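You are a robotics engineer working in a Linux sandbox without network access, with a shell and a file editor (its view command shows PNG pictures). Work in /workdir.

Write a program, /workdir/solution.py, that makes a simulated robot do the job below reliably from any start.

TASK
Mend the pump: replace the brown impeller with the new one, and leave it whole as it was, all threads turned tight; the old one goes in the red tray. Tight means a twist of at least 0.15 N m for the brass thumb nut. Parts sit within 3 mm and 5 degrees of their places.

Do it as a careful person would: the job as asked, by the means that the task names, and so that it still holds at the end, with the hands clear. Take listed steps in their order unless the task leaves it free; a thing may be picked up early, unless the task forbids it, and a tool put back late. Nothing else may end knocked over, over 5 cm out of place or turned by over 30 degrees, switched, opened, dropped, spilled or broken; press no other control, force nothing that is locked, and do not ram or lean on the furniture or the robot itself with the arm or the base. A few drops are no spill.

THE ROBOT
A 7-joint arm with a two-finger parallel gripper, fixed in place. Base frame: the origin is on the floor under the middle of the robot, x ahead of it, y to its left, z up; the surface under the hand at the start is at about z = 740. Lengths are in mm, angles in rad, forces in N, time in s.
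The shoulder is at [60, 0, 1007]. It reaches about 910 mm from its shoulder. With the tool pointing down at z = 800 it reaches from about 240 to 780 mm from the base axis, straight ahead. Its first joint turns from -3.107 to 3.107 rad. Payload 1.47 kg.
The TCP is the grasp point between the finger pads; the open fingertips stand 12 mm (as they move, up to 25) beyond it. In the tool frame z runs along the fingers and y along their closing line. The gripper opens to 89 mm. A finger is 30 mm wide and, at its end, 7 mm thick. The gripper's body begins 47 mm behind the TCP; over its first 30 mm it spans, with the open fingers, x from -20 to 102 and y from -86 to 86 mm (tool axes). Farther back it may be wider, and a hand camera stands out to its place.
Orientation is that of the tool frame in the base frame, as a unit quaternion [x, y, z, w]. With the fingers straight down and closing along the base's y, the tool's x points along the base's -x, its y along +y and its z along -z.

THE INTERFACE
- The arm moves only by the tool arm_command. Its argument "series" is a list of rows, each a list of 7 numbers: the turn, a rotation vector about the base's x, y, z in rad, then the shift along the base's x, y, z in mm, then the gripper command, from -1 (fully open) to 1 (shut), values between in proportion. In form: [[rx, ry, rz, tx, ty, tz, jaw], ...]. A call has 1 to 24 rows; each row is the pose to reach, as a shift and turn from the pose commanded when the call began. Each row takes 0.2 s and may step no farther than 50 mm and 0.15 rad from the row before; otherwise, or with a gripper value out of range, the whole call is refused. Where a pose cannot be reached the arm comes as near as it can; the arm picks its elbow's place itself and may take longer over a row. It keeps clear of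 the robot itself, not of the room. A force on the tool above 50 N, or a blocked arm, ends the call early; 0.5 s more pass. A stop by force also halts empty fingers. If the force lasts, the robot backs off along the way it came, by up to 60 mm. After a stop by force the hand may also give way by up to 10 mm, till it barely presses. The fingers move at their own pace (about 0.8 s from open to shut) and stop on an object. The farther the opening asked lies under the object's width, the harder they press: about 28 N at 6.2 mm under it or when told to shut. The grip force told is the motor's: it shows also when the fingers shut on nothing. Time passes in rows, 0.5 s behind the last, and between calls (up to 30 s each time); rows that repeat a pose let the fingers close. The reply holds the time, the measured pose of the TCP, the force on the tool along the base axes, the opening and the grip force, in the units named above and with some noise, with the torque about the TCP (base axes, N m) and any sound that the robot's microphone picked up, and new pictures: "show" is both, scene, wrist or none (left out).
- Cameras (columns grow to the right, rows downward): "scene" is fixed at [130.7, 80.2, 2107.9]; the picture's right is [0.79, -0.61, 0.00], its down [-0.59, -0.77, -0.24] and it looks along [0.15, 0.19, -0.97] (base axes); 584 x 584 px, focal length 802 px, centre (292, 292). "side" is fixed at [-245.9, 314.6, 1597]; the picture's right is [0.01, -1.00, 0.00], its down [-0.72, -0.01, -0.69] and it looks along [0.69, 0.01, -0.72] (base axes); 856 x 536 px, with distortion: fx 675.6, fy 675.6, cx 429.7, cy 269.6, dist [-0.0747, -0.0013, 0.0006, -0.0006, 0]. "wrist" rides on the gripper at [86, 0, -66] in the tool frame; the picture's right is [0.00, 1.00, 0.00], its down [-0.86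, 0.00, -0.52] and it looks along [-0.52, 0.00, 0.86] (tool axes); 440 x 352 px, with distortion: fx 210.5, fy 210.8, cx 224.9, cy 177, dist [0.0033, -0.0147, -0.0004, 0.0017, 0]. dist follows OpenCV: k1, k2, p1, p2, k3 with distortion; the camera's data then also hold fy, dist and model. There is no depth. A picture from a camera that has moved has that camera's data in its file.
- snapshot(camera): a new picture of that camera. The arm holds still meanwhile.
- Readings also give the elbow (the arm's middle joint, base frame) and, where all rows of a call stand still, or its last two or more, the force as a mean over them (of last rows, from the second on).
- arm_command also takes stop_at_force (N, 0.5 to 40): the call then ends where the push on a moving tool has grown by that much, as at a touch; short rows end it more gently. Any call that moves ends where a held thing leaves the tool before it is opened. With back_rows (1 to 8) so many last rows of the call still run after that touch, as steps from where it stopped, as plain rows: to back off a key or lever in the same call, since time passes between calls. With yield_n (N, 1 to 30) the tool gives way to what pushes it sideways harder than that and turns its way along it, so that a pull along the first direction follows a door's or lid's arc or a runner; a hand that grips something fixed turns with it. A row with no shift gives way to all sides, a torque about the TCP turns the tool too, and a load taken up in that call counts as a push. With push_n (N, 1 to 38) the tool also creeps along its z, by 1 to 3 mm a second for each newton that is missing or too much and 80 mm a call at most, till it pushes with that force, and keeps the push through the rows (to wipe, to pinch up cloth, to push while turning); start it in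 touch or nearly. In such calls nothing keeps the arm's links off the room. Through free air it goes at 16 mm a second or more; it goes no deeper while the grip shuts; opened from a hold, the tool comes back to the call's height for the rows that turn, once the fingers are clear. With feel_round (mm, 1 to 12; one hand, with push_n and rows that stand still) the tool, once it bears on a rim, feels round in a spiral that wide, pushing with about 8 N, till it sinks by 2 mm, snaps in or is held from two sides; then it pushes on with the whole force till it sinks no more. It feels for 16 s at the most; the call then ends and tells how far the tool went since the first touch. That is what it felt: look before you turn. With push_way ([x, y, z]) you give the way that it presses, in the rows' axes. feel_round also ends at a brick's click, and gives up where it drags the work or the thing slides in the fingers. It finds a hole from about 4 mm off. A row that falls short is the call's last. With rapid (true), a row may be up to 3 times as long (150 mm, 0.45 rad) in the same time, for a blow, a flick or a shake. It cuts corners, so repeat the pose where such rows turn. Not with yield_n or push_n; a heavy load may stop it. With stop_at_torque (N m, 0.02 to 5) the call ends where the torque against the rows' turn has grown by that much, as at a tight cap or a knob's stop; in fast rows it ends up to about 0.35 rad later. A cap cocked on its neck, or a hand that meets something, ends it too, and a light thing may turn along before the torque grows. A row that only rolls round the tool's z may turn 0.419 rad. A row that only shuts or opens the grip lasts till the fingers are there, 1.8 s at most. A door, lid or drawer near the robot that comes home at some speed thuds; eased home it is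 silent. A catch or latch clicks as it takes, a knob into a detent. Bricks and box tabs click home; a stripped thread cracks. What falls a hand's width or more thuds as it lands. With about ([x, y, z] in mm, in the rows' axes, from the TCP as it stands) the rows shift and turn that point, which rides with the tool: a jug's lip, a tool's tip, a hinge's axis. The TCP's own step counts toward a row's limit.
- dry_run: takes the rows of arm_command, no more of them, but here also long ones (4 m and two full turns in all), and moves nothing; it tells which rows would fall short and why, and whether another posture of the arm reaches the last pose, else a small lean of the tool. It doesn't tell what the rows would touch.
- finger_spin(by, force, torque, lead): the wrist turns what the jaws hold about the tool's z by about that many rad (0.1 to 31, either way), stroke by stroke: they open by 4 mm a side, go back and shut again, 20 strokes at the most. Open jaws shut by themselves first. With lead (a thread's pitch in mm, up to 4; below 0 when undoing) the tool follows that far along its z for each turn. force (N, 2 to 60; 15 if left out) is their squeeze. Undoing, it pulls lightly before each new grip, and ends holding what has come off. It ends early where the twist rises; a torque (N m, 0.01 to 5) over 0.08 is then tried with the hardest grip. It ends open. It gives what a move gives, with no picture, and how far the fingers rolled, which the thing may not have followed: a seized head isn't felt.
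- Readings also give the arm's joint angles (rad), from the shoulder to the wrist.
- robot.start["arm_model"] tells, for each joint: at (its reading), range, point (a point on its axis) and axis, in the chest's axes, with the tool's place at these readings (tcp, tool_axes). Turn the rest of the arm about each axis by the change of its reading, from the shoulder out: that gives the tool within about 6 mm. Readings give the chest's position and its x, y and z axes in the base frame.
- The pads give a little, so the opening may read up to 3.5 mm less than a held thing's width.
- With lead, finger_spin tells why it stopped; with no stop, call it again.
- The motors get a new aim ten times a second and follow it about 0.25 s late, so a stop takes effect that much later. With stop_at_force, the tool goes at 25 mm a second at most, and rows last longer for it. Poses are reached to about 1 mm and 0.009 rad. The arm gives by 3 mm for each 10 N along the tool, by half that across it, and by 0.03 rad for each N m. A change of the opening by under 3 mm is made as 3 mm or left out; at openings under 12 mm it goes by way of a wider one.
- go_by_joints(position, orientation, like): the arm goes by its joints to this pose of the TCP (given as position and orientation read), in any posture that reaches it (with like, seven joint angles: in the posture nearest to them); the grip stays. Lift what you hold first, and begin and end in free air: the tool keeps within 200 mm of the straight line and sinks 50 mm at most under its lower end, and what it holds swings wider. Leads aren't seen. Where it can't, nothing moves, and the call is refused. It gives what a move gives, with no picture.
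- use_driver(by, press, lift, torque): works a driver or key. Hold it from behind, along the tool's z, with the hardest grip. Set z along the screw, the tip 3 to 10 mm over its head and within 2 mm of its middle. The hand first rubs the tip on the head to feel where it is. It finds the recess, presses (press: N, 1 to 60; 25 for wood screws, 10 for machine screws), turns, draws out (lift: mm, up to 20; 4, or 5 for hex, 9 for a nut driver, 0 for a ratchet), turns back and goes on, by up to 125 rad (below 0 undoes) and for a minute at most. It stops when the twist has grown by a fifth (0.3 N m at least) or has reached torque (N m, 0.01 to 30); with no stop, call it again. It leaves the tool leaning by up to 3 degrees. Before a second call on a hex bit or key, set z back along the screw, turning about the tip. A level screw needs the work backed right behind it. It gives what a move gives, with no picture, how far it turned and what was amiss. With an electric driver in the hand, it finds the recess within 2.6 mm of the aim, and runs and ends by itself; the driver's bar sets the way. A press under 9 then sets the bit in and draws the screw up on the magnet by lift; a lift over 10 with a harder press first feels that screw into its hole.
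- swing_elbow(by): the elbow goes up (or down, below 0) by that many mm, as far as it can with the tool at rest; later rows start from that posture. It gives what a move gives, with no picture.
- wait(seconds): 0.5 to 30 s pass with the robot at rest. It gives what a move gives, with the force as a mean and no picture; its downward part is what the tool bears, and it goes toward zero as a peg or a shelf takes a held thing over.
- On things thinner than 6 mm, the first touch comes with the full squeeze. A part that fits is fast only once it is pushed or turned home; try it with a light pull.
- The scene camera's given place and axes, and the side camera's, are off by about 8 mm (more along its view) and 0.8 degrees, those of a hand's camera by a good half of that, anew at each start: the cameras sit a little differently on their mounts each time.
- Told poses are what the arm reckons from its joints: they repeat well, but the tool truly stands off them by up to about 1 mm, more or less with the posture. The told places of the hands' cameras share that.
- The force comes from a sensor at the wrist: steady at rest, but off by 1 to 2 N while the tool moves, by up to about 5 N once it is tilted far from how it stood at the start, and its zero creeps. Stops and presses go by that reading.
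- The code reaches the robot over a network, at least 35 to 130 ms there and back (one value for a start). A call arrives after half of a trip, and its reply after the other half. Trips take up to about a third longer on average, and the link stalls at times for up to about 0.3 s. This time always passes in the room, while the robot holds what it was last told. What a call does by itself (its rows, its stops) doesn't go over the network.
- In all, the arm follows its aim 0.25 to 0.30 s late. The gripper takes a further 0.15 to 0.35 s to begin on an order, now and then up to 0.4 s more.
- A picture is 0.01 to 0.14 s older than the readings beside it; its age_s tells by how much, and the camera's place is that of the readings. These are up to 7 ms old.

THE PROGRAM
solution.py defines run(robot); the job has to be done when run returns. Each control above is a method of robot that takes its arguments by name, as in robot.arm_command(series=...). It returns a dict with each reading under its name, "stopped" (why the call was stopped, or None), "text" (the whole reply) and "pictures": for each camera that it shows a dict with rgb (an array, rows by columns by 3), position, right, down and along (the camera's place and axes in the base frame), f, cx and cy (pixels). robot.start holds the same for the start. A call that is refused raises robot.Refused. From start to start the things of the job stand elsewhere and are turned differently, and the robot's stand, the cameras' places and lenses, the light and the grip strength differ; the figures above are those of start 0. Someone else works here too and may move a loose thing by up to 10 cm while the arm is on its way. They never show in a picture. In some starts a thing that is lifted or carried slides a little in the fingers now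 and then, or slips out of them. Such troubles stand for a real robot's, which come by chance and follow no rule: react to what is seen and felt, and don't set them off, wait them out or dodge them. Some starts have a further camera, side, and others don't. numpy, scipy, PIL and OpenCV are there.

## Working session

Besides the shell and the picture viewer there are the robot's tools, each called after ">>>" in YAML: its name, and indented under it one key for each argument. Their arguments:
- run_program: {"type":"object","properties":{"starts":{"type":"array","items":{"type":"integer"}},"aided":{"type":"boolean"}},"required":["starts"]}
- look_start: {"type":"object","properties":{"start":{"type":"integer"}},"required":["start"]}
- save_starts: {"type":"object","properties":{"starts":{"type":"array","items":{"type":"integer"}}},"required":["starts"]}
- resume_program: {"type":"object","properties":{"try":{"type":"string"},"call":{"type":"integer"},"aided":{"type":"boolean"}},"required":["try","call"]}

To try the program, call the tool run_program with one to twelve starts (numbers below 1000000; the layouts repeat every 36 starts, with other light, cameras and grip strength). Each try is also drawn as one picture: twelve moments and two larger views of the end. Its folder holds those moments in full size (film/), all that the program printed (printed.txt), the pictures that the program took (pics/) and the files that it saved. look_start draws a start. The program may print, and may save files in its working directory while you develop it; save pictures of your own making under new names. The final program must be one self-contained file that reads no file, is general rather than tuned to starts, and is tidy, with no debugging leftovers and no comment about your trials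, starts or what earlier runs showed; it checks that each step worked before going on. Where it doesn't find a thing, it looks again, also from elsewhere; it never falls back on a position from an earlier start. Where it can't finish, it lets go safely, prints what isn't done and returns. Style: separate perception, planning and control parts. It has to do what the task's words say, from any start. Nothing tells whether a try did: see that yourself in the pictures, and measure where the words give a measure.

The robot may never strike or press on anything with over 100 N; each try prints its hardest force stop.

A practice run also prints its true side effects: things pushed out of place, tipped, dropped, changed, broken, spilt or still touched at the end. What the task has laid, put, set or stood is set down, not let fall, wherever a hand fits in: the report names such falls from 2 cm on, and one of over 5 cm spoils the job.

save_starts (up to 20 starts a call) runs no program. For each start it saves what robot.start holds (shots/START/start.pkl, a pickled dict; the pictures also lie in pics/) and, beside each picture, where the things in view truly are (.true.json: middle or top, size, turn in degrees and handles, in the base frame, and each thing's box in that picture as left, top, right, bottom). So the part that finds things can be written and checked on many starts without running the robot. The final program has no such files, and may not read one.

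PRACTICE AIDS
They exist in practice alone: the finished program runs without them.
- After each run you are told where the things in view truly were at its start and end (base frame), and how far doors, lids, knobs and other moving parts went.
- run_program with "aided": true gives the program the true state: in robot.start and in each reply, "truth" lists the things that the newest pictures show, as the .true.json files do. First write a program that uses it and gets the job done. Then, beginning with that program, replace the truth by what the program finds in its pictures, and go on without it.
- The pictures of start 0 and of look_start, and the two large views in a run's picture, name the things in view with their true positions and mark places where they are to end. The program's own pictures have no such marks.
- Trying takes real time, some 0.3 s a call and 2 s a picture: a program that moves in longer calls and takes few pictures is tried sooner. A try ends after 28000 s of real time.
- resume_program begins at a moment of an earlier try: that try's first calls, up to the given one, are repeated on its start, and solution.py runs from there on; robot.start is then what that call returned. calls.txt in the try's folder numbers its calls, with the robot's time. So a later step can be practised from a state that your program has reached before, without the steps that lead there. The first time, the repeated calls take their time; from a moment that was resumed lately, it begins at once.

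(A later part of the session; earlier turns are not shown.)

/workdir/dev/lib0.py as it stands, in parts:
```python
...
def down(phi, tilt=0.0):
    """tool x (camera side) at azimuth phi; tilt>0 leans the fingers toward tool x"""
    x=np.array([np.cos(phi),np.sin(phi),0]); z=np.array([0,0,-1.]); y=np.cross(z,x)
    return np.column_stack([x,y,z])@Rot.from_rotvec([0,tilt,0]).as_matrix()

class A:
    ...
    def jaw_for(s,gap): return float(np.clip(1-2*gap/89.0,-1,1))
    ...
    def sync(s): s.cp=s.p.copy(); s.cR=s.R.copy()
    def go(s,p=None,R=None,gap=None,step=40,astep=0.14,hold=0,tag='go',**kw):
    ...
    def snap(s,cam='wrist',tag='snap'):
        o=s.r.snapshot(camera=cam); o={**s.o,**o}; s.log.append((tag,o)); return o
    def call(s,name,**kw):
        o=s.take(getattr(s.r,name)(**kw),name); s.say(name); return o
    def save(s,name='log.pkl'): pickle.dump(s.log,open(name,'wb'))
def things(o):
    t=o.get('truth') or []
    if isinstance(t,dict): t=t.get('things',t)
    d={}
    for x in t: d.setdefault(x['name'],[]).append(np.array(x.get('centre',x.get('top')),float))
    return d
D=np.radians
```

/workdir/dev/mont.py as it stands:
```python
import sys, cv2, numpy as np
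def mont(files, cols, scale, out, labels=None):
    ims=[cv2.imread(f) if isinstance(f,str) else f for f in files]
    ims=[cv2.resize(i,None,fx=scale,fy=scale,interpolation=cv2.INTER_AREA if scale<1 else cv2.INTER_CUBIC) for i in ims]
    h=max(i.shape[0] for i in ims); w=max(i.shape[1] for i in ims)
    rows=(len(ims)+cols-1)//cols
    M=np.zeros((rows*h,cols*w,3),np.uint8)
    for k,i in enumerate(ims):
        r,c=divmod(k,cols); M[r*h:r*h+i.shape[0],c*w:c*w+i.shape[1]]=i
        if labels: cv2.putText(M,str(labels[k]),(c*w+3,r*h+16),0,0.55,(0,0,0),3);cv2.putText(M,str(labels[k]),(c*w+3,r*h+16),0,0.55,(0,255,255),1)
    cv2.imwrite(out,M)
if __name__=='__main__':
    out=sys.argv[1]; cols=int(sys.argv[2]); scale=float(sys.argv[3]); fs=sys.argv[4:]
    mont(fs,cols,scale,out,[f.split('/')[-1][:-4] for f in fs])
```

View /workdir/dev/v/a.png

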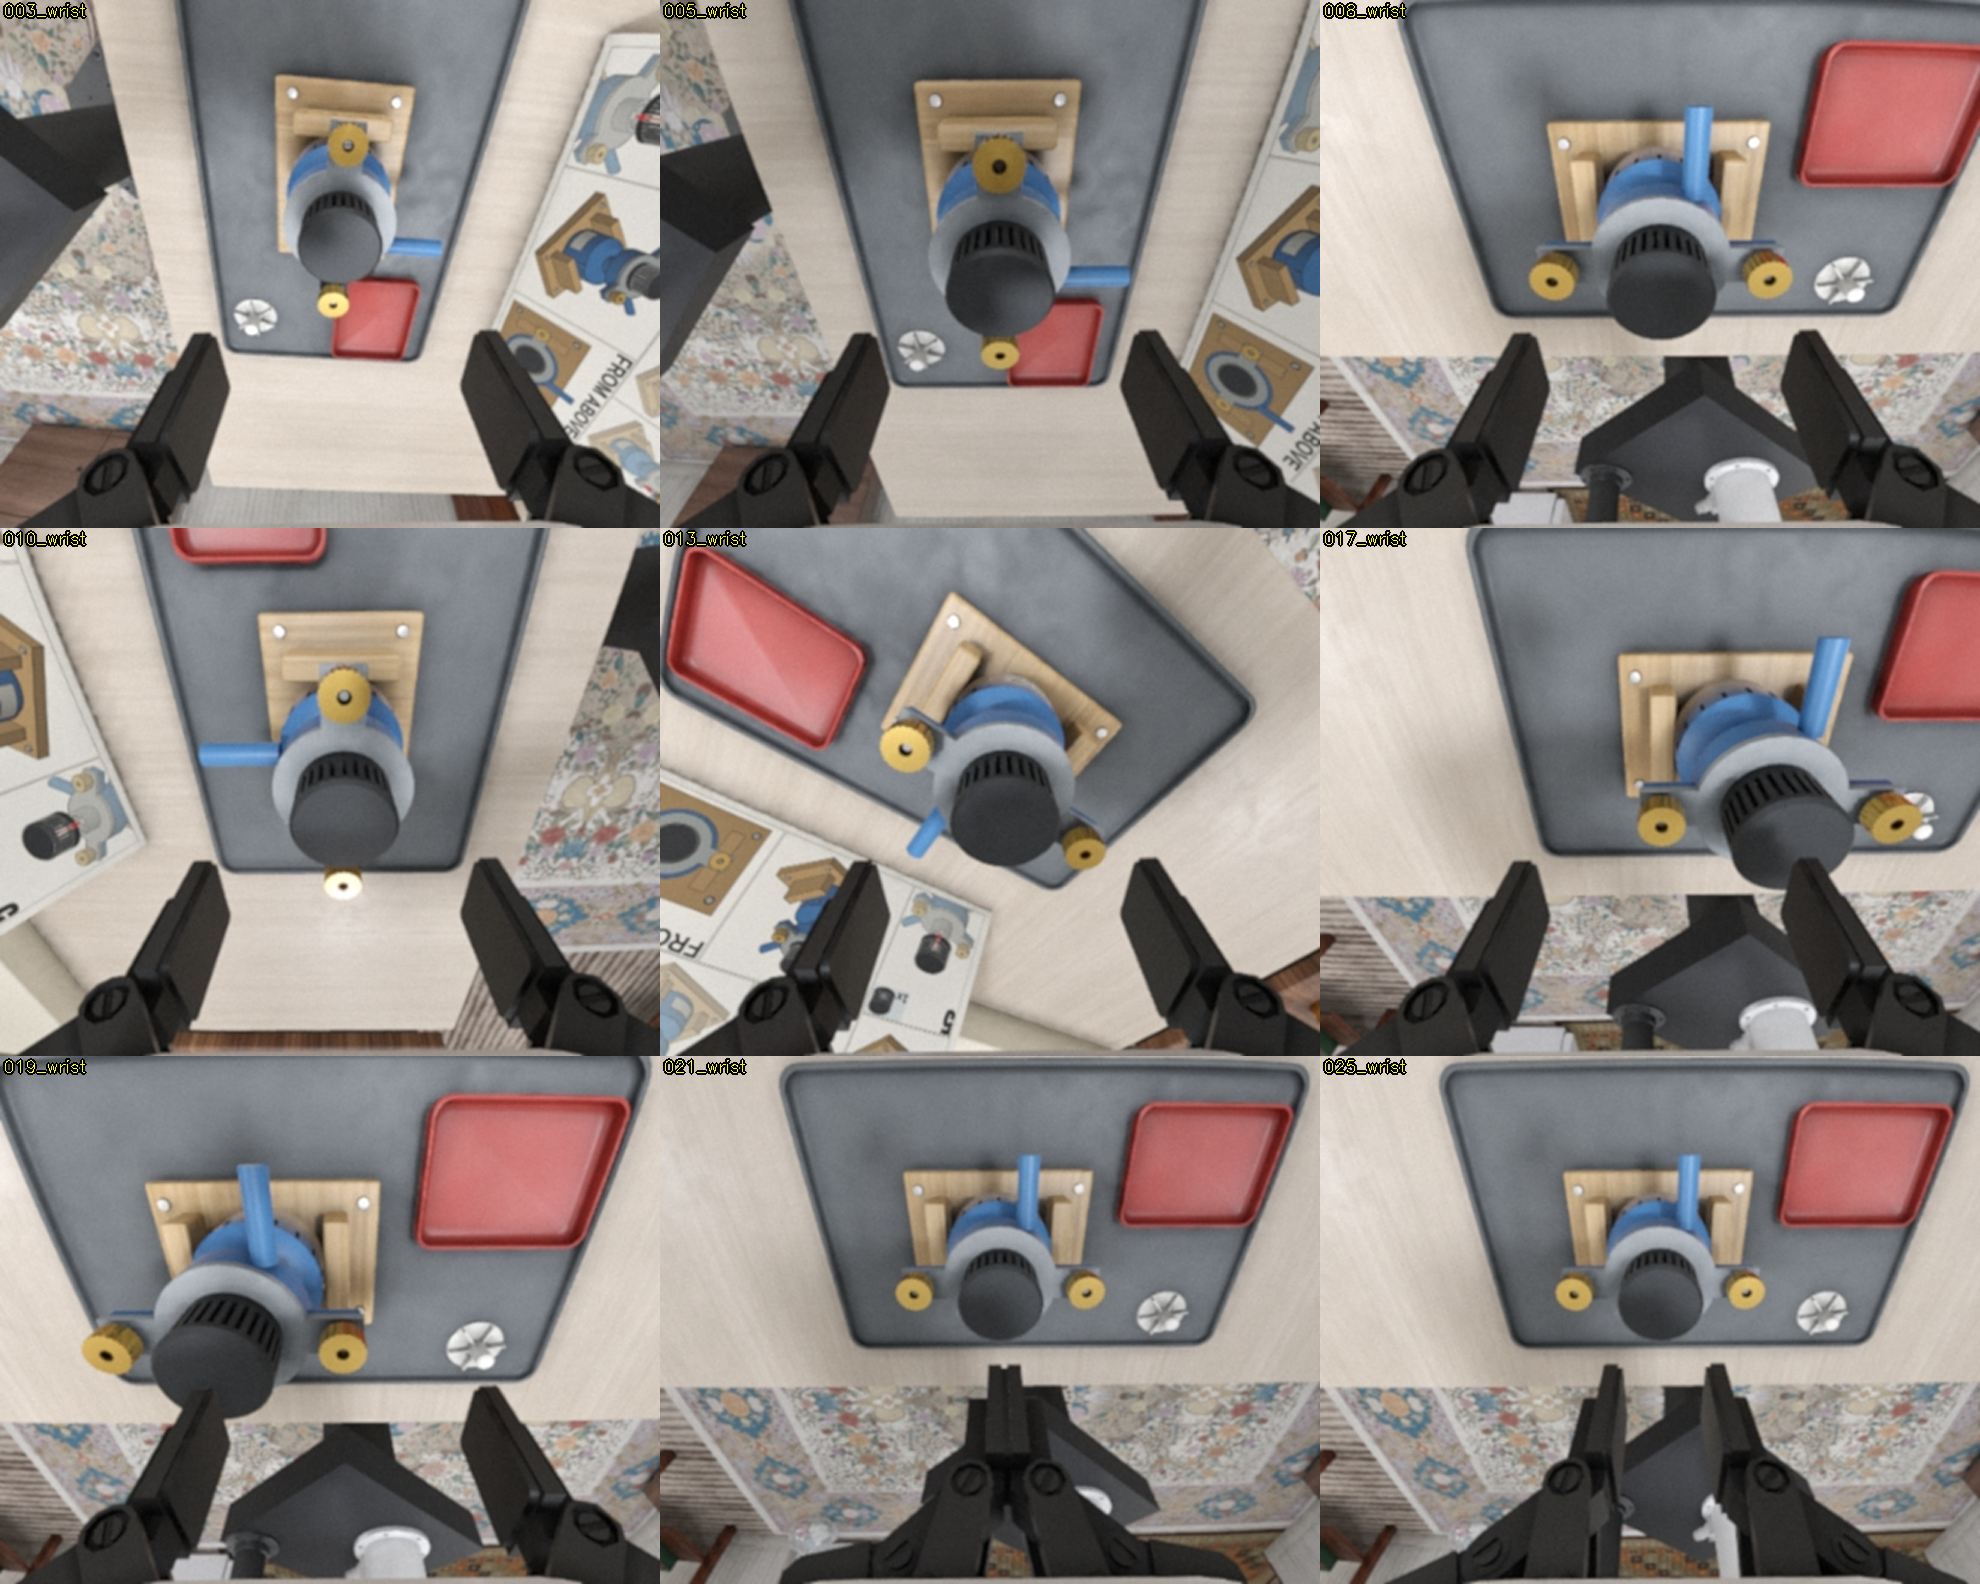

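```bash
cd /workdir; python3 - <<'E'
import sys; sys.path.insert(0,'dev')
from mont import *
P='runs/005_start5/pics/'
a=cv2.imread(P+'029_wrist.png')[130:290,140:300]; b=cv2.imread(P+'031_wrist.png')[150:310,140:300]
c=cv2.imread(P+'022_side.png'); d=cv2.imread(P+'026_side.png')
mont([a,b],2,5,'dev/v/a.png'); mont([c,d],2,1,'dev/v/b.png')
E
```

```text
(no output)
```

View /workdir/dev/v/a.png

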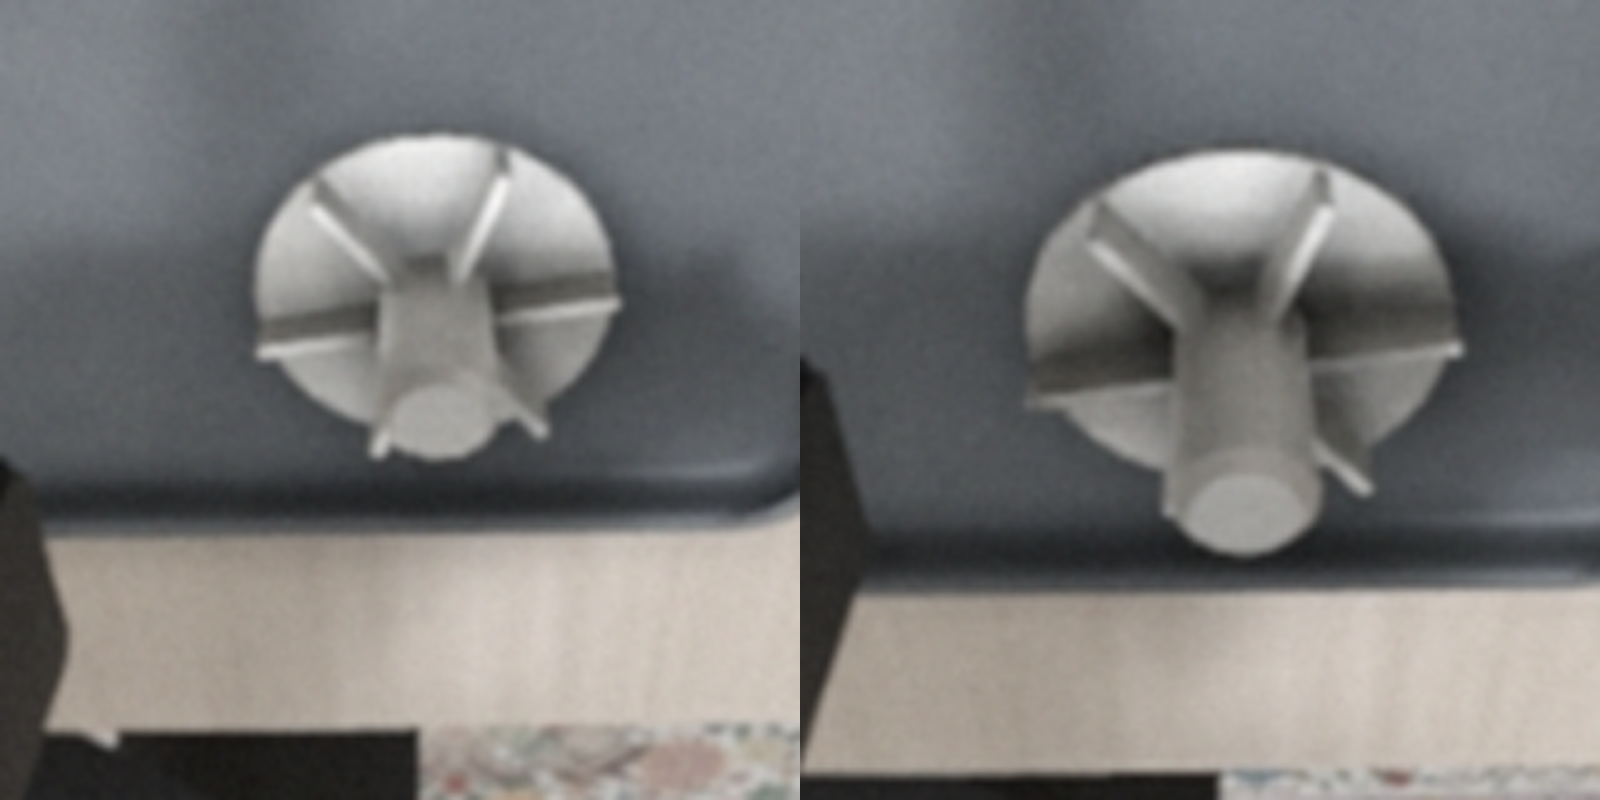

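View /workdir/dev/v/b.png

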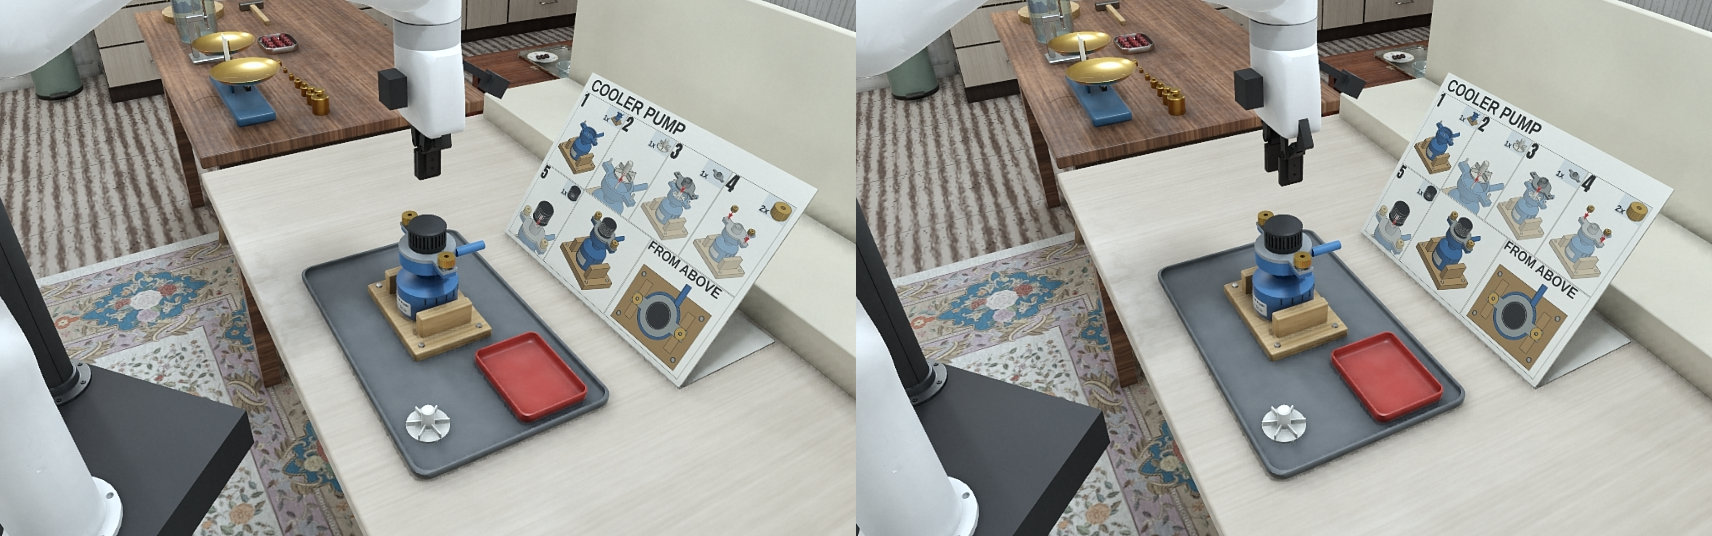

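```bash
cd /workdir; cat > dev/e2.py <<'E'
def run(robot):
    a=A(robot)
    c=np.array([321.7,463.2]); U=np.array([1,-1])/2**.5; V=np.array([1,1])/2**.5
    P=lambda u,v,z: np.array([*(c+u*U+v*V),z])
    a.go(P(0,0,1000),down(D(135)))
    # tip heights
    a.go(P(-140,-60,1000),down(D(45)))
    for g in (52,23,0):
        a.go(P(-140,-60,790),gap=g,hold=4)
        a.go(P(-140,-60,750),step=2,stop_at_force=3,tag=f'touch{g}')
        a.call('wait',seconds=0.5)
        a.go(P(-140,-60,790))
    a.go(P(-140,-60,960),gap=75)
    a.go(P(0,0,960),down(D(135)))
    a.go(P(0,0,902),step=15,hold=2)
    a.go(gap=46,hold=5,tag='grip'); a.snap()
    for k in range(1,6):
        a.go(P(0,0,902+k*2),hold=2,stop_at_force=20,tag='pull')
        if a.o['stopped']: break
    a.snap(); a.snap('side')
    a.save()
E
cat dev/lib0.py dev/e2.py > solution.py
```

```text
(no output)
```

>>> run_program:
  starts: [5]
  aided: true

```text
start 5: the program ran to its end; ended at 41 s after 26 calls; force stops 0; side effects: pump strainer is still touched; picture: runs/006_start5/film.png
truly, at the start (base frame, mm): grey pump cover middle [322.0, 463.0, 878.0], turned -45.0 degrees; new impeller middle [390.0, 263.0, 761.0], turned 144.0 degrees; brass thumb nut middle [282.0, 503.0, 878.0], turned -45.0 degrees; brass thumb nut middle [361.0, 424.0, 878.0], turned -45.0 degrees; black strainer middle [322.0, 463.0, 887.0], turned -45.0 degrees; pump scrap top [491.0, 378.0, 750.0], turned -45.0 degrees; blue cooler pump middle [328.0, 470.0, 814.0], turned -45.0 degrees; grey tray middle [350.0, 435.0, 747.0], turned -45.0 degrees; red tray middle [491.0, 378.0, 755.0], turned -45.0 degrees; pump leaflet middle [596.0, 641.0, 873.0], turned -43.0 degrees
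truly, at the end (base frame, mm): grey pump cover middle [322.0, 464.0, 878.0], turned -45.0 degrees; new impeller middle [390.0, 263.0, 761.0], turned 144.0 degrees; brass thumb nut middle [283.0, 504.0, 878.0], turned -45.0 degrees; brass thumb nut middle [362.0, 425.0, 878.0], turned -45.0 degrees; black strainer middle [322.0, 465.0, 897.0], turned -45.0 degrees; pump scrap top [491.0, 378.0, 750.0], turned -45.0 degrees; blue cooler pump middle [329.0, 471.0, 814.0], turned -45.0 degrees; grey tray middle [350.0, 435.0, 747.0], turned -45.0 degrees; red tray middle [491.0, 378.0, 755.0], turned -45.0 degrees; pump leaflet middle [596.0, 641.0, 873.0], turned -43.0 degrees
 lies on the row's line, as far along as the tool got
      stopped in row 12: the force on the tool changed by as much as was asked; the commanded pose now lies on the row's line, as far along as the tool got
wait: t=25.1 p=[179.7 519.6 770. ] phi=44.9 z=[1.85 0.76] F=[0.0, 0.1, 0.1] T=[-0.03, 0.01, 0.0] gap=0.0 ff=22.7 q=[1.271, 0.499, 0.077, 1.983, -0.063, 0.661, 0.604] stop=None
      mean force: [0.02, 0.0, 0.21]
go: t=25.9 p=[180.5 520.  790. ] phi=44.9 z=[1.85 0.76] F=[-0.3, 0.0, 0.2] T=[0.0, -0.03, -0.01] gap=0.0 ff=22.9 q=[1.265, 0.457, 0.084, 1.979, -0.058, 0.707, 0.599] stop=None
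go: t=27.4 p=[179.9 519.6 960.2] phi=44.9 z=[-4.46  0.32] F=[-0.2, 0.0, 0.1] T=[-0.01, -0.02, 0.0] gap=75.1 ff=0.0 q=[1.232, 0.22, 0.12, 1.789, -0.024, 1.136, 0.576] stop=None
go: t=30.4 p=[321.6 464.4 960.1] phi=135.1 z=[-1.53 -3.7 ] F=[-0.3, 0.0, 0.0] T=[0.0, -0.04, 0.0] gap=75.1 ff=0.1 q=[0.899, 0.22, 0.175, 1.789, -0.042, 1.138, -1.272] stop=None
go: t=32.2 p=[322.3 463.3 901.8] phi=135.0 z=[-0.77 -1.85] F=[0.0, 0.0, 0.1] T=[-0.01, 0.0, 0.0] gap=75.1 ff=0.0 q=[0.955, 0.274, 0.112, 1.888, -0.038, 0.983, -1.272] stop=None
      mean force: [0.01, 0.11, -0.2]
grip: t=34.6 p=[321.8 463.8 902. ] phi=134.9 z=[-2.3  -5.54] F=[0.0, 0.0, 0.0] T=[-0.01, 0.01, -0.01] gap=51.9 ff=16.5 q=[0.955, 0.276, 0.112, 1.885, -0.038, 0.988, -1.271] stop=None
      mean force: [-0.25, -0.46, 0.29] | heard: pop
pull: t=35.8 p=[321.8 463.9 903.9] phi=134.9 z=[-2.3  -5.54] F=[0.1, -0.3, -0.4] T=[0.02, 0.01, 0.0] gap=51.9 ff=16.9 q=[0.955, 0.274, 0.113, 1.881, -0.038, 0.993, -1.271] stop=None
      mean force: [-0.1, -0.75, 0.1]
pull: t=37.0 p=[321.7 464.1 906.1] phi=134.9 z=[-2.3  -5.54] F=[0.0, -0.1, -0.3] T=[0.01, 0.0, -0.01] gap=51.9 ff=16.6 q=[0.955, 0.272, 0.113, 1.878, -0.037, 0.998, -1.272] stop=None
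      mean force: [0.04, -0.09, -0.24]
pull: t=38.1 p=[321.7 464.1 908.1] phi=134.9 z=[-2.3  -5.54] F=[0.1, -0.1, -0.3] T=[0.0, 0.01, 0.0] gap=51.9 ff=17.1 q=[0.953, 0.269, 0.113, 1.876, -0.037, 1.004, -1.272] stop=None
      mean force: [0.08, -0.07, -0.26]
pull: t=39.3 p=[321.6 464.  909.6] phi=134.9 z=[-2.3  -5.54] F=[0.2, 0.0, -0.4] T=[0.0, 0.03, -0.01] gap=51.9 ff=16.5 q=[0.953, 0.267, 0.113, 1.873, -0.037, 1.009, -1.272] stop=None
      mean force: [0.12, 0.08, -0.36]
pull: t=40.5 p=[321.7 463.9 911.8] phi=134.9 z=[-2.3  -5.54] F=[0.2, -0.1, -0.2] T=[0.02, 0.03, 0.0] gap=51.9 ff=16.4 q=[0.953, 0.265, 0.115, 1.871, -0.037, 1.014, -1.272] stop=None
      mean force: [0.16, -0.1, -0.2]
```

```bash
cd /workdir; d=$(ls -d runs/* | tail -1); cut -c1-260 $d/printed.txt; cat $d/calls.txt | cut -c1-200 | tail -12
```

```text
go: t=1.9 p=[321.  462.4 999.7] phi=135.1 z=[-1.85  0.76] F=[0.1, -0.6, -0.3] T=[0.07, 0.01, -0.01] gap=88.7 ff=0.0 q=[0.984, 0.188, 0.08, 1.716, -0.014, 1.237, -1.292] stop=None
go: t=4.9 p=[180.1 519.8 999.6] phi=44.9 z=[1.85 0.76] F=[0.2, -0.1, -0.3] T=[0.01, 0.03, 0.0] gap=88.7 ff=0.2 q=[1.237, 0.195, 0.119, 1.707, -0.026, 1.239, 0.578] stop=None
go: t=7.4 p=[180.2 519.3 789.6] phi=44.9 z=[1.85 0.76] F=[0.1, -0.2, -0.1] T=[0.03, 0.02, 0.0] gap=51.9 ff=0.0 q=[1.278, 0.457, 0.07, 1.981, -0.051, 0.705, 0.595] stop=None
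      mean force: [0.02, 0.19, -0.39]
touch52: t=10.6 p=[180.9 520.  768.7] phi=44.9 z=[1.85 0.76] F=[0.0, -0.9, 1.1] T=[0.01, 0.02, 0.01] gap=51.9 ff=0.0 q=[1.276, 0.503, 0.07, 1.983, -0.056, 0.658, 0.597] stop=stopped in row 13: the force on the tool changed by as much as was asked; the commande
      stopped in row 13: the force on the tool changed by as much as was asked; the commanded pose now lies on the row's line, as far along as the tool got
wait: t=11.7 p=[180.5 519.9 768.9] phi=44.8 z=[1.85 0.76] F=[1.7, -0.5, 0.3] T=[0.0, -0.02, -0.04] gap=51.6 ff=0.0 q=[1.278, 0.501, 0.068, 1.983, -0.058, 0.658, 0.602] stop=None
      mean force: [0.97, -0.49, 0.46]
go: t=12.4 p=[179.3 518.8 789.3] phi=44.9 z=[1.85 0.76] F=[-0.1, -0.2, 0.0] T=[0.02, -0.01, 0.0] gap=51.9 ff=0.1 q=[1.274, 0.456, 0.075, 1.984, -0.054, 0.703, 0.597] stop=None
go: t=14.6 p=[179.6 519.2 789.6] phi=44.9 z=[1.85 0.76] F=[-0.1, 0.1, 0.1] T=[-0.02, -0.02, 0.0] gap=22.9 ff=0.1 q=[1.272, 0.456, 0.075, 1.983, -0.054, 0.703, 0.597] stop=None
      mean force: [-0.09, -0.01, 0.07]
touch23: t=17.4 p=[180.  519.3 771.1] phi=44.9 z=[0. 0.] F=[0.0, -0.1, 0.6] T=[-0.03, 0.01, 0.01] gap=22.9 ff=0.1 q=[1.272, 0.496, 0.075, 1.984, -0.059, 0.663, 0.6] stop=stopped in row 11: the force on the tool changed by as much as was asked; the commanded po
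      stopped in row 11: the force on the tool changed by as much as was asked; the commanded pose now lies on the row's line, as far along as the tool got
wait: t=18.5 p=[180.  519.4 771.1] phi=44.9 z=[1.85 0.76] F=[0.0, 0.1, 0.1] T=[-0.02, 0.01, 0.0] gap=22.9 ff=0.2 q=[1.274, 0.496, 0.073, 1.984, -0.059, 0.663, 0.602] stop=None
      mean force: [0.01, 0.03, 0.3]
go: t=19.2 p=[179.7 519.7 788.9] phi=44.9 z=[1.85 0.76] F=[0.0, 0.0, -0.2] T=[0.0, 0.01, -0.01] gap=22.9 ff=0.0 q=[1.269, 0.457, 0.079, 1.981, -0.056, 0.703, 0.599] stop=None
go: t=21.2 p=[179.6 519.7 790.1] phi=44.9 z=[1.85 0.76] F=[-0.1, -0.1, -0.2] T=[0.01, -0.01, 0.0] gap=0.0 ff=22.9 q=[1.269, 0.456, 0.079, 1.981, -0.056, 0.707, 0.599] stop=None
      mean force: [0.02, -0.05, -0.12]
touch0: t=24.1 p=[179.7 519.6 770. ] phi=44.9 z=[1.85 0.76] F=[0.0, -0.1, 0.4] T=[-0.02, 0.02, 0.0] gap=0.0 ff=23.0 q=[1.271, 0.499, 0.079, 1.983, -0.063, 0.661, 0.604] stop=stopped in row 12: the force on the tool changed by as much as was asked; the commande
      stopped in row 12: the force on the tool changed by as much as was asked; the commanded pose now lies on the row's line, as far along as the tool got
wait: t=25.1 p=[179.7 519.6 770. ] phi=44.9 z=[1.85 0.76] F=[0.0, 0.1, 0.1] T=[-0.03, 0.01, 0.0] gap=0.0 ff=22.7 q=[1.271, 0.499, 0.077, 1.983, -0.063, 0.661, 0.604] stop=None
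      mean force: [0.02, 0.0, 0.21]
go: t=25.9 p=[180.5 520.  790. ] phi=44.9 z=[1.85 0.76] F=[-0.3, 0.0, 0.2] T=[0.0, -0.03, -0.01] gap=0.0 ff=22.9 q=[1.265, 0.457, 0.084, 1.979, -0.058, 0.707, 0.599] stop=None
go: t=27.4 p=[179.9 519.6 960.2] phi=44.9 z=[-4.46  0.32] F=[-0.2, 0.0, 0.1] T=[-0.01, -0.02, 0.0] gap=75.1 ff=0.0 q=[1.232, 0.22, 0.12, 1.789, -0.024, 1.136, 0.576] stop=None
go: t=30.4 p=[321.6 464.4 960.1] phi=135.1 z=[-1.53 -3.7 ] F=[-0.3, 0.0, 0.0] T=[0.0, -0.04, 0.0] gap=75.1 ff=0.1 q=[0.899, 0.22, 0.175, 1.789, -0.042, 1.138, -1.272] stop=None
go: t=32.2 p=[322.3 463.3 901.8] phi=135.0 z=[-0.77 -1.85] F=[0.0, 0.0, 0.1] T=[-0.01, 0.0, 0.0] gap=75.1 ff=0.0 q=[0.955, 0.274, 0.112, 1.888, -0.038, 0.983, -1.272] stop=None
      mean force: [0.01, 0.11, -0.2]
grip: t=34.6 p=[321.8 463.8 902. ] phi=134.9 z=[-2.3  -5.54] F=[0.0, 0.0, 0.0] T=[-0.01, 0.01, -0.01] gap=51.9 ff=16.5 q=[0.955, 0.276, 0.112, 1.885, -0.038, 0.988, -1.271] stop=None
      mean force: [-0.25, -0.46, 0.29] | heard: pop
pull: t=35.8 p=[321.8 463.9 903.9] phi=134.9 z=[-2.3  -5.54] F=[0.1, -0.3, -0.4] T=[0.02, 0.01, 0.0] gap=51.9 ff=16.9 q=[0.955, 0.274, 0.113, 1.881, -0.038, 0.993, -1.271] stop=None
      mean force: [-0.1, -0.75, 0.1]
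pull: t=37.0 p=[321.7 464.1 906.1] phi=134.9 z=[-2.3  -5.54] F=[0.0, -0.1, -0.3] T=[0.01, 0.0, -0.01] gap=51.9 ff=16.6 q=[0.955, 0.272, 0.113, 1.878, -0.037, 0.998, -1.272] stop=None
      mean force: [0.04, -0.09, -0.24]
pull: t=38.1 p=[321.7 464.1 908.1] phi=134.9 z=[-2.3  -5.54] F=[0.1, -0.1, -0.3] T=[0.0, 0.01, 0.0] gap=51.9 ff=17.1 q=[0.953, 0.269, 0.113, 1.876, -0.037, 1.004, -1.272] stop=None
      mean force: [0.08, -0.07, -0.26]
pull: t=39.3 p=[321.6 464.  909.6] phi=134.9 z=[-2.3  -5.54] F=[0.2, 0.0, -0.4] T=[0.0, 0.03, -0.01] gap=51.9 ff=16.5 q=[0.953, 0.267, 0.113, 1.873, -0.037, 1.009, -1.272] stop=None
      mean force: [0.12, 0.08, -0.36]
pull: t=40.5 p=[321.7 463.9 911.8] phi=134.9 z=[-2.3  -5.54] F=[0.2, -0.1, -0.2] T=[0.02, 0.03, 0.0] gap=51.9 ff=16.4 q=[0.953, 0.265, 0.115, 1.871, -0.037, 1.014, -1.272] stop=None
      mean force: [0.16, -0.1, -0.2]
15 27.4 s arm_command
16 30.4 s arm_command
17 32.2 s arm_command
18 34.6 s arm_command
19 34.6 s snapshot
20 35.8 s arm_command
21 37.0 s arm_command
22 38.1 s arm_command
23 39.3 s arm_command
24 40.5 s arm_command
25 40.5 s snapshot
26 40.6 s snapshot
```

```bash
cd /workdir; cat > dev/e3.py <<'E'
def run(robot):
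    a=A(robot); a.jaw=a.jaw_for(46)
    c=np.array([322.4,464.0]); U=np.array([1,-1])/2**.5; V=np.array([1,1])/2**.5
    P=lambda u,v,z: np.array([*(c+u*U+v*V),z])
    a.go(a.p+[0,0,50]); a.snap()
    a.go(P(-140,-60,962))
    a.go(P(-140,-60,785))
    a.go(P(-140,-60,770),step=2,stop_at_force=3,tag='set')
    a.go(gap=70,hold=3)
    a.go(P(-140,-60,800)); a.snap()
    a.go(P(-140,-60,950),down(D(90)))
    a.go(P(0,0,940),down(D(45))); a.snap()
    a.go(P(56,0,930),down(D(45)),gap=34); a.snap()
    a.go(P(56,0,898),step=10,hold=2); a.snap()
    a.call('finger_spin',by=-6.28,force=20,lead=-1.0); a.snap()
    a.save()
E
cat dev/lib0.py dev/e3.py > solution.py
```

```text
(no output)
```

>>> resume_program:
  try: "006_start5"
  call: 24
  aided: true

```text
start 5: the program ran to its end; ended at 92 s after 17 calls; force stops 0; side effects: none; picture: runs/007_start5/film.png
truly, at the start (base frame, mm): grey pump cover middle [322.0, 463.0, 878.0], turned -45.0 degrees; new impeller middle [390.0, 263.0, 761.0], turned 144.0 degrees; brass thumb nut middle [282.0, 503.0, 878.0], turned -45.0 degrees; brass thumb nut middle [361.0, 424.0, 878.0], turned -45.0 degrees; black strainer middle [322.0, 463.0, 887.0], turned -45.0 degrees; pump scrap top [491.0, 378.0, 750.0], turned -45.0 degrees; blue cooler pump middle [328.0, 470.0, 814.0], turned -45.0 degrees; grey tray middle [350.0, 435.0, 747.0], turned -45.0 degrees; red tray middle [491.0, 378.0, 755.0], turned -45.0 degrees; pump leaflet middle [596.0, 641.0, 873.0], turned -43.0 degrees
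truly, at the end (base frame, mm): grey pump cover middle [322.0, 464.0, 878.0], turned -45.0 degrees; new impeller middle [390.0, 263.0, 761.0], turned 144.0 degrees; brass thumb nut middle [283.0, 504.0, 878.0], turned -45.0 degrees; brass thumb nut middle [362.0, 424.0, 879.0], turned -45.0 degrees; black strainer middle [182.0, 522.0, 762.0], turned -45.0 degrees; brown impeller middle [322.0, 464.0, 866.0], turned -45.0 degrees; pump scrap top [491.0, 378.0, 750.0], turned -45.0 degrees; blue cooler pump middle [329.0, 470.0, 814.0], turned -45.0 degrees; grey tray middle [350.0, 435.0, 747.0], turned -45.0 degrees; red tray middle [491.0, 378.0, 755.0], turned -45.0 degrees; pump leaflet middle [596.0, 641.0, 873.0], turned -43.0 degrees
go: t=41.4 p=[321.9 463.3 961.4] phi=134.9 z=[-3.07 -7.38] F=[0.0, -0.3, -0.5] T=[0.03, 0.01, 0.0] gap=51.9 ff=16.0 q=[0.944, 0.218, 0.124, 1.785, -0.03, 1.147, -1.278] stop=None
go: t=42.9 p=[181.8 521.  962.9] phi=134.8 z=[-0.46 -6.31] F=[0.5, 0.1, 0.1] T=[-0.03, 0.07, 0.0] gap=51.9 ff=16.4 q=[1.112, 0.232, 0.255, 1.772, -0.065, 1.152, -0.967] stop=None
go: t=44.4 p=[181.5 521.4 785.3] phi=135.0 z=[-1.53 -3.69] F=[0.0, 0.1, -0.1] T=[-0.02, 0.01, -0.01] gap=51.9 ff=16.9 q=[1.157, 0.482, 0.197, 1.965, -0.14, 0.712, -0.918] stop=None
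set: t=46.4 p=[181.5 520.7 776.5] phi=134.9 z=[-0.46 -6.3 ] F=[0.1, -0.1, 0.1] T=[0.02, 0.02, -0.01] gap=51.9 ff=17.0 q=[1.157, 0.499, 0.195, 1.967, -0.145, 0.696, -0.915] stop=stopped in row 7: the force on the tool changed by as much as was asked; the commanded pose now lies on the row's line, as far along as the tool got
      stopped in row 7: the force on the tool changed by as much as was asked; the commanded pose now lies on the row's line, as far along as the tool got
go: t=48.2 p=[181.5 520.7 776.5] phi=134.9 z=[-0.46 -6.3 ] F=[0.0, -0.2, -0.1] T=[0.03, 0.0, 0.0] gap=70.5 ff=0.0 q=[1.157, 0.499, 0.195, 1.967, -0.145, 0.695, -0.915] stop=None
      mean force: [0.05, -0.22, -0.06]
go: t=49.1 p=[180.7 520.4 800.4] phi=135.0 z=[0. 0.] F=[0.1, 0.2, 0.0] T=[-0.04, 0.01, -0.01] gap=70.5 ff=0.0 q=[1.147, 0.447, 0.209, 1.97, -0.134, 0.738, -0.92] stop=None
go: t=50.9 p=[180.4 519.5 949.6] phi=90.0 z=[2.83 2.83] F=[0.0, -0.2, 0.2] T=[0.01, 0.0, 0.0] gap=70.5 ff=0.1 q=[1.208, 0.225, 0.148, 1.817, -0.04, 1.1, -0.199] stop=None
go: t=52.7 p=[322.2 463.9 940.5] phi=45.0 z=[ 4.46 -0.32] F=[0.3, -0.1, -0.3] T=[0.01, 0.05, -0.01] gap=70.5 ff=0.2 q=[1.066, 0.23, -0.01, 1.831, -0.002, 1.079, 0.271] stop=None
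go: t=54.2 p=[362.2 424.  930.3] phi=45.0 z=[ 4.46 -0.32] F=[-0.2, -0.1, 0.2] T=[0.01, -0.02, 0.0] gap=34.5 ff=0.0 q=[0.995, 0.201, -0.044, 1.902, 0.005, 1.037, 0.161] stop=None
go: t=56.1 p=[362.  424.2 898.2] phi=45.0 z=[ 4.46 -0.32] F=[0.2, 0.0, 0.0] T=[0.0, 0.04, -0.01] gap=34.5 ff=0.0 q=[0.99, 0.237, -0.038, 1.95, 0.007, 0.953, 0.162] stop=None
      mean force: [0.33, -0.11, -0.08]
finger_spin: t=92.2 p=[361.4 424.5 899.8] phi=44.9 z=[ 6.75 -5.87] F=[-0.1, -0.2, -0.1] T=[0.03, 0.0, 0.0] gap=34.8 ff=0.0 q=[0.808, 0.239, 0.161, 1.944, -0.058, 0.96, 0.213] stop=None
      mean force: [-0.09, -0.22, -0.04] | fingers rolled: -6.283 | strokes: 4
```

```bash
cd /workdir; d=$(ls -d runs/* | tail -1); echo $d; cut -c1-260 $d/printed.txt | head -12; python3 dev/mont.py dev/v/a.png 3 1.5 $(ls $d/pics/*wrist.png | tail -6)
```

```text
runs/007_start5
go: t=41.4 p=[321.9 463.3 961.4] phi=134.9 z=[-3.07 -7.38] F=[0.0, -0.3, -0.5] T=[0.03, 0.01, 0.0] gap=51.9 ff=16.0 q=[0.944, 0.218, 0.124, 1.785, -0.03, 1.147, -1.278] stop=None
go: t=42.9 p=[181.8 521.  962.9] phi=134.8 z=[-0.46 -6.31] F=[0.5, 0.1, 0.1] T=[-0.03, 0.07, 0.0] gap=51.9 ff=16.4 q=[1.112, 0.232, 0.255, 1.772, -0.065, 1.152, -0.967] stop=None
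go: t=44.4 p=[181.5 521.4 785.3] phi=135.0 z=[-1.53 -3.69] F=[0.0, 0.1, -0.1] T=[-0.02, 0.01, -0.01] gap=51.9 ff=16.9 q=[1.157, 0.482, 0.197, 1.965, -0.14, 0.712, -0.918] stop=None
set: t=46.4 p=[181.5 520.7 776.5] phi=134.9 z=[-0.46 -6.3 ] F=[0.1, -0.1, 0.1] T=[0.02, 0.02, -0.01] gap=51.9 ff=17.0 q=[1.157, 0.499, 0.195, 1.967, -0.145, 0.696, -0.915] stop=stopped in row 7: the force on the tool changed by as much as was asked; the comman
      stopped in row 7: the force on the tool changed by as much as was asked; the commanded pose now lies on the row's line, as far along as the tool got
go: t=48.2 p=[181.5 520.7 776.5] phi=134.9 z=[-0.46 -6.3 ] F=[0.0, -0.2, -0.1] T=[0.03, 0.0, 0.0] gap=70.5 ff=0.0 q=[1.157, 0.499, 0.195, 1.967, -0.145, 0.695, -0.915] stop=None
      mean force: [0.05, -0.22, -0.06]
go: t=49.1 p=[180.7 520.4 800.4] phi=135.0 z=[0. 0.] F=[0.1, 0.2, 0.0] T=[-0.04, 0.01, -0.01] gap=70.5 ff=0.0 q=[1.147, 0.447, 0.209, 1.97, -0.134, 0.738, -0.92] stop=None
go: t=50.9 p=[180.4 519.5 949.6] phi=90.0 z=[2.83 2.83] F=[0.0, -0.2, 0.2] T=[0.01, 0.0, 0.0] gap=70.5 ff=0.1 q=[1.208, 0.225, 0.148, 1.817, -0.04, 1.1, -0.199] stop=None
go: t=52.7 p=[322.2 463.9 940.5] phi=45.0 z=[ 4.46 -0.32] F=[0.3, -0.1, -0.3] T=[0.01, 0.05, -0.01] gap=70.5 ff=0.2 q=[1.066, 0.23, -0.01, 1.831, -0.002, 1.079, 0.271] stop=None
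go: t=54.2 p=[362.2 424.  930.3] phi=45.0 z=[ 4.46 -0.32] F=[-0.2, -0.1, 0.2] T=[0.01, -0.02, 0.0] gap=34.5 ff=0.0 q=[0.995, 0.201, -0.044, 1.902, 0.005, 1.037, 0.161] stop=None
go: t=56.1 p=[362.  424.2 898.2] phi=45.0 z=[ 4.46 -0.32] F=[0.2, 0.0, 0.0] T=[0.0, 0.04, -0.01] gap=34.5 ff=0.0 q=[0.99, 0.237, -0.038, 1.95, 0.007, 0.953, 0.162] stop=None
```

View /workdir/dev/v/a.png

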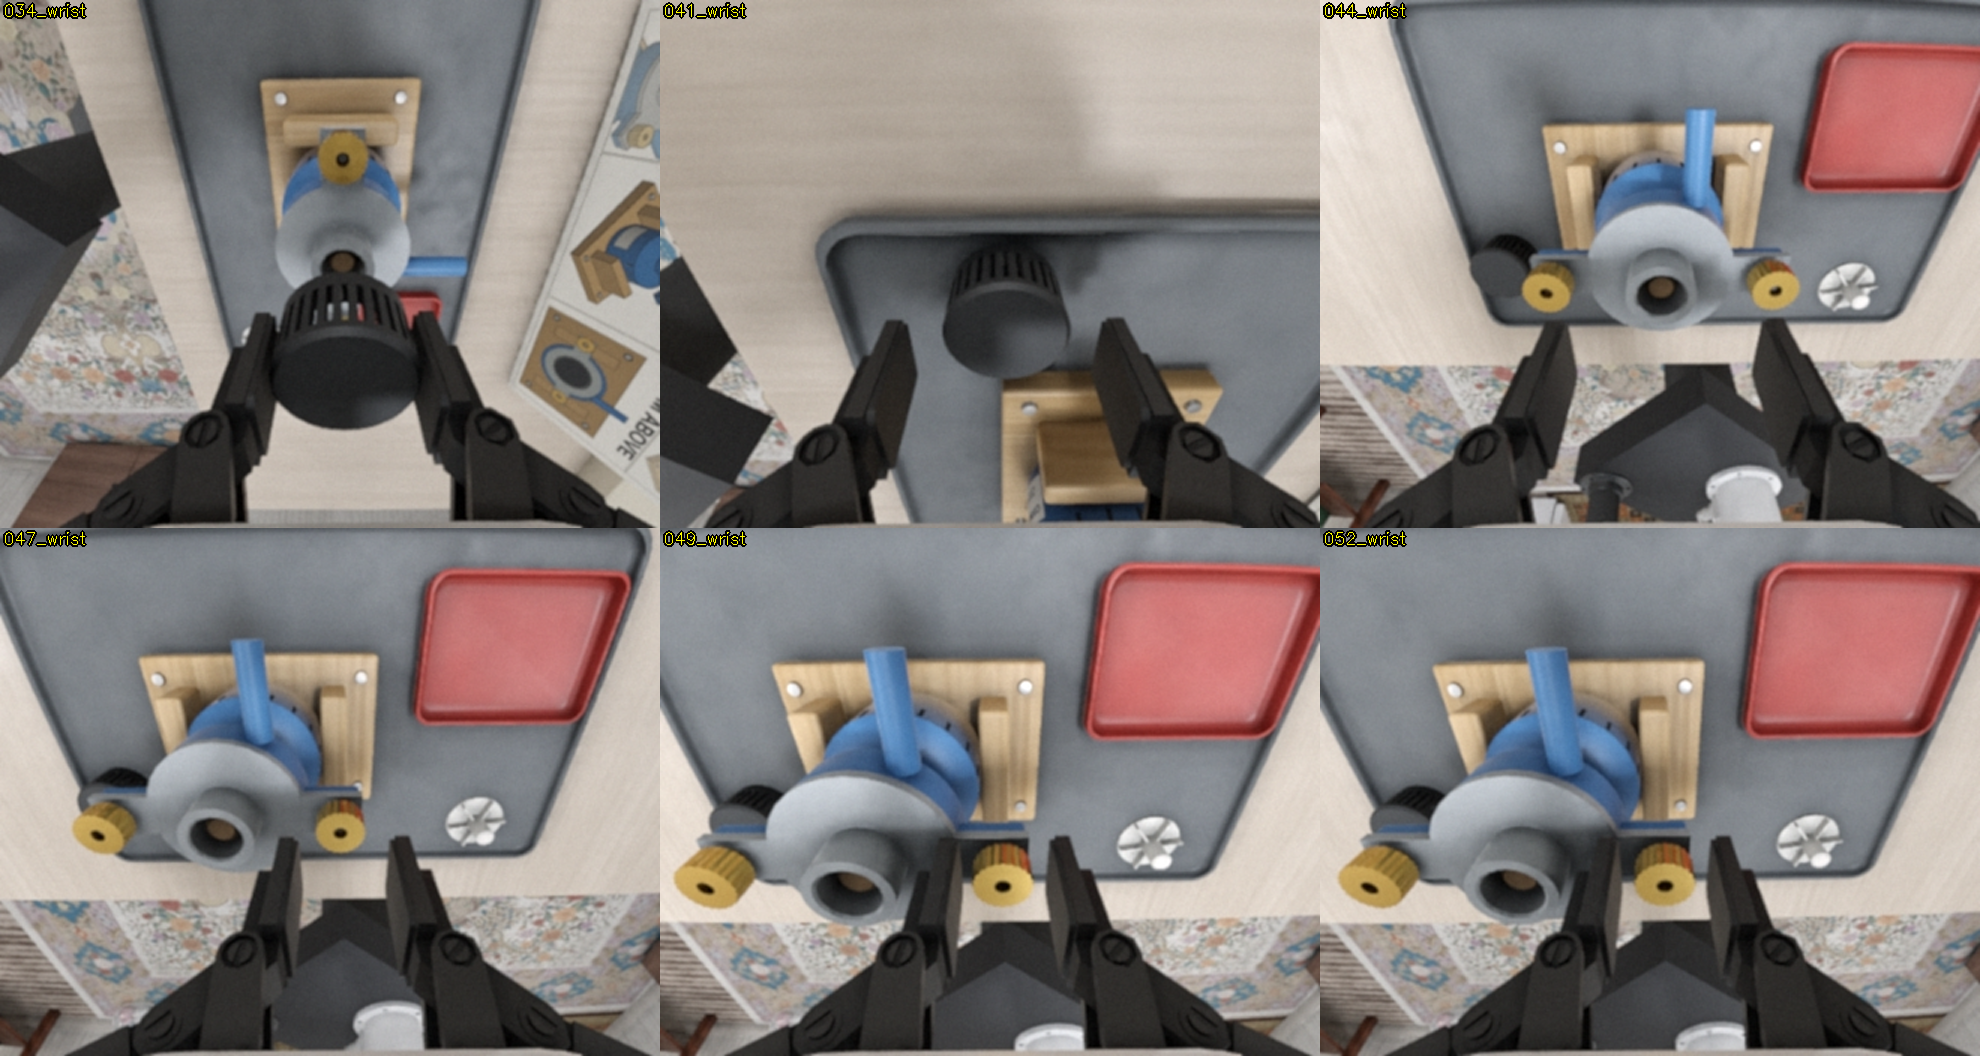

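```bash
cd /workdir; tail -3 runs/007_start5/calls.txt; cat > dev/e4.py <<'E'
def run(robot):
    a=A(robot)
    for k in range(3):
        t=time.time()
        a.call('finger_spin',by=-31,force=20,lead=-1.25); a.snap(); print(things(a.log[-1][1]).get('brass thumb nut'), time.time()-t)
        if a.o['finger_force']>3: break
    a.sync(); a.jaw=a.jaw_for(a.o['finger_gap']-6)
    a.go(a.p+[0,0,3],hold=2); a.snap()
    a.go(a.p+[0,0,30],hold=2); a.snap()
    a.save()
E
cat dev/lib0.py dev/e4.py > solution.py
```

```text
39 56.1 s snapshot
40 92.2 s finger_spin
41 92.3 s snapshot
```

>>> resume_program:
  try: "007_start5"
  call: 40
  aided: true

```text
start 5: the program ran to its end; ended at 231 s after 8 calls; force stops 0; side effects: pump nut1 is still touched; picture: runs/008_start5/film.png
truly, at the start (base frame, mm): grey pump cover middle [322.0, 463.0, 878.0], turned -45.0 degrees; new impeller middle [390.0, 263.0, 761.0], turned 144.0 degrees; brass thumb nut middle [282.0, 503.0, 878.0], turned -45.0 degrees; brass thumb nut middle [361.0, 424.0, 878.0], turned -45.0 degrees; black strainer middle [322.0, 463.0, 887.0], turned -45.0 degrees; pump scrap top [491.0, 378.0, 750.0], turned -45.0 degrees; blue cooler pump middle [328.0, 470.0, 814.0], turned -45.0 degrees; grey tray middle [350.0, 435.0, 747.0], turned -45.0 degrees; red tray middle [491.0, 378.0, 755.0], turned -45.0 degrees; pump leaflet middle [596.0, 641.0, 873.0], turned -43.0 degrees
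truly, at the end (base frame, mm): grey pump cover middle [323.0, 464.0, 878.0], turned -45.0 degrees; new impeller middle [390.0, 263.0, 761.0], turned 144.0 degrees; brass thumb nut middle [283.0, 503.0, 878.0], turned -45.0 degrees; brass thumb nut middle [363.0, 423.0, 923.0], turned -28.0 degrees; black strainer middle [182.0, 522.0, 762.0], turned -45.0 degrees; brown impeller middle [323.0, 464.0, 866.0], turned -45.0 degrees; pump scrap top [491.0, 378.0, 750.0], turned -45.0 degrees; blue cooler pump middle [329.0, 470.0, 814.0], turned -45.0 degrees; grey tray middle [350.0, 435.0, 747.0], turned -45.0 degrees; red tray middle [491.0, 378.0, 755.0], turned -45.0 degrees; pump leaflet middle [596.0, 641.0, 873.0], turned -43.0 degrees
finger_spin: t=159.2 p=[361.1 424.  902.6] phi=-144.8 z=[5.82 8.14] F=[0.0, -0.1, -0.1] T=[0.01, 0.0, -0.01] gap=34.8 ff=0.0 q=[0.3, 0.288, 0.707, 1.951, -0.225, 0.97, -2.644] stop=None
      mean force: [-0.03, -0.01, 0.03] | fingers rolled: -15.533 | strokes: 6
[array([283., 504., 878.]), array([362., 424., 882.])] 86.23953151702881
finger_spin: t=228.9 p=[361.6 423.3 909.9] phi=-114.3 z=[-5.8  20.06] F=[-0.2, -0.2, -0.3] T=[0.03, -0.01, -0.01] gap=22.9 ff=27.4 q=[-0.012, 0.398, 1.065, 1.937, -0.389, 1.023, -3.065] stop=it has come off its thread and is still held
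      fingers rolled: -16.232 | strokes: 6 | stopped: it has come off its thread and is still held
[array([283., 503., 878.]), array([363., 424., 890.])] 82.83534026145935
go: t=230.1 p=[361.4 423.  913.1] phi=-114.3 z=[-5.8  20.06] F=[-0.2, -0.2, -0.3] T=[0.02, -0.01, -0.01] gap=22.9 ff=17.2 q=[-0.016, 0.394, 1.07, 1.934, -0.384, 1.03, -3.068] stop=None
      mean force: [-0.11, -0.22, -0.33]
go: t=231.3 p=[361.4 422.7 943. ] phi=-114.3 z=[-5.8  20.06] F=[0.0, -0.3, -0.4] T=[0.04, 0.02, -0.01] gap=22.9 ff=17.5 q=[-0.103, 0.396, 1.183, 1.887, -0.391, 1.115, -3.061] stop=None
      mean force: [-0.15, -0.49, 0.03]
```

```bash
cd /workdir; d=$(ls -d runs/* | tail -1); echo $d;  python3 dev/mont.py dev/v/a.png 2 1.5 $(ls $d/pics/*wrist.png | tail -4)
```

```text
runs/008_start5
```

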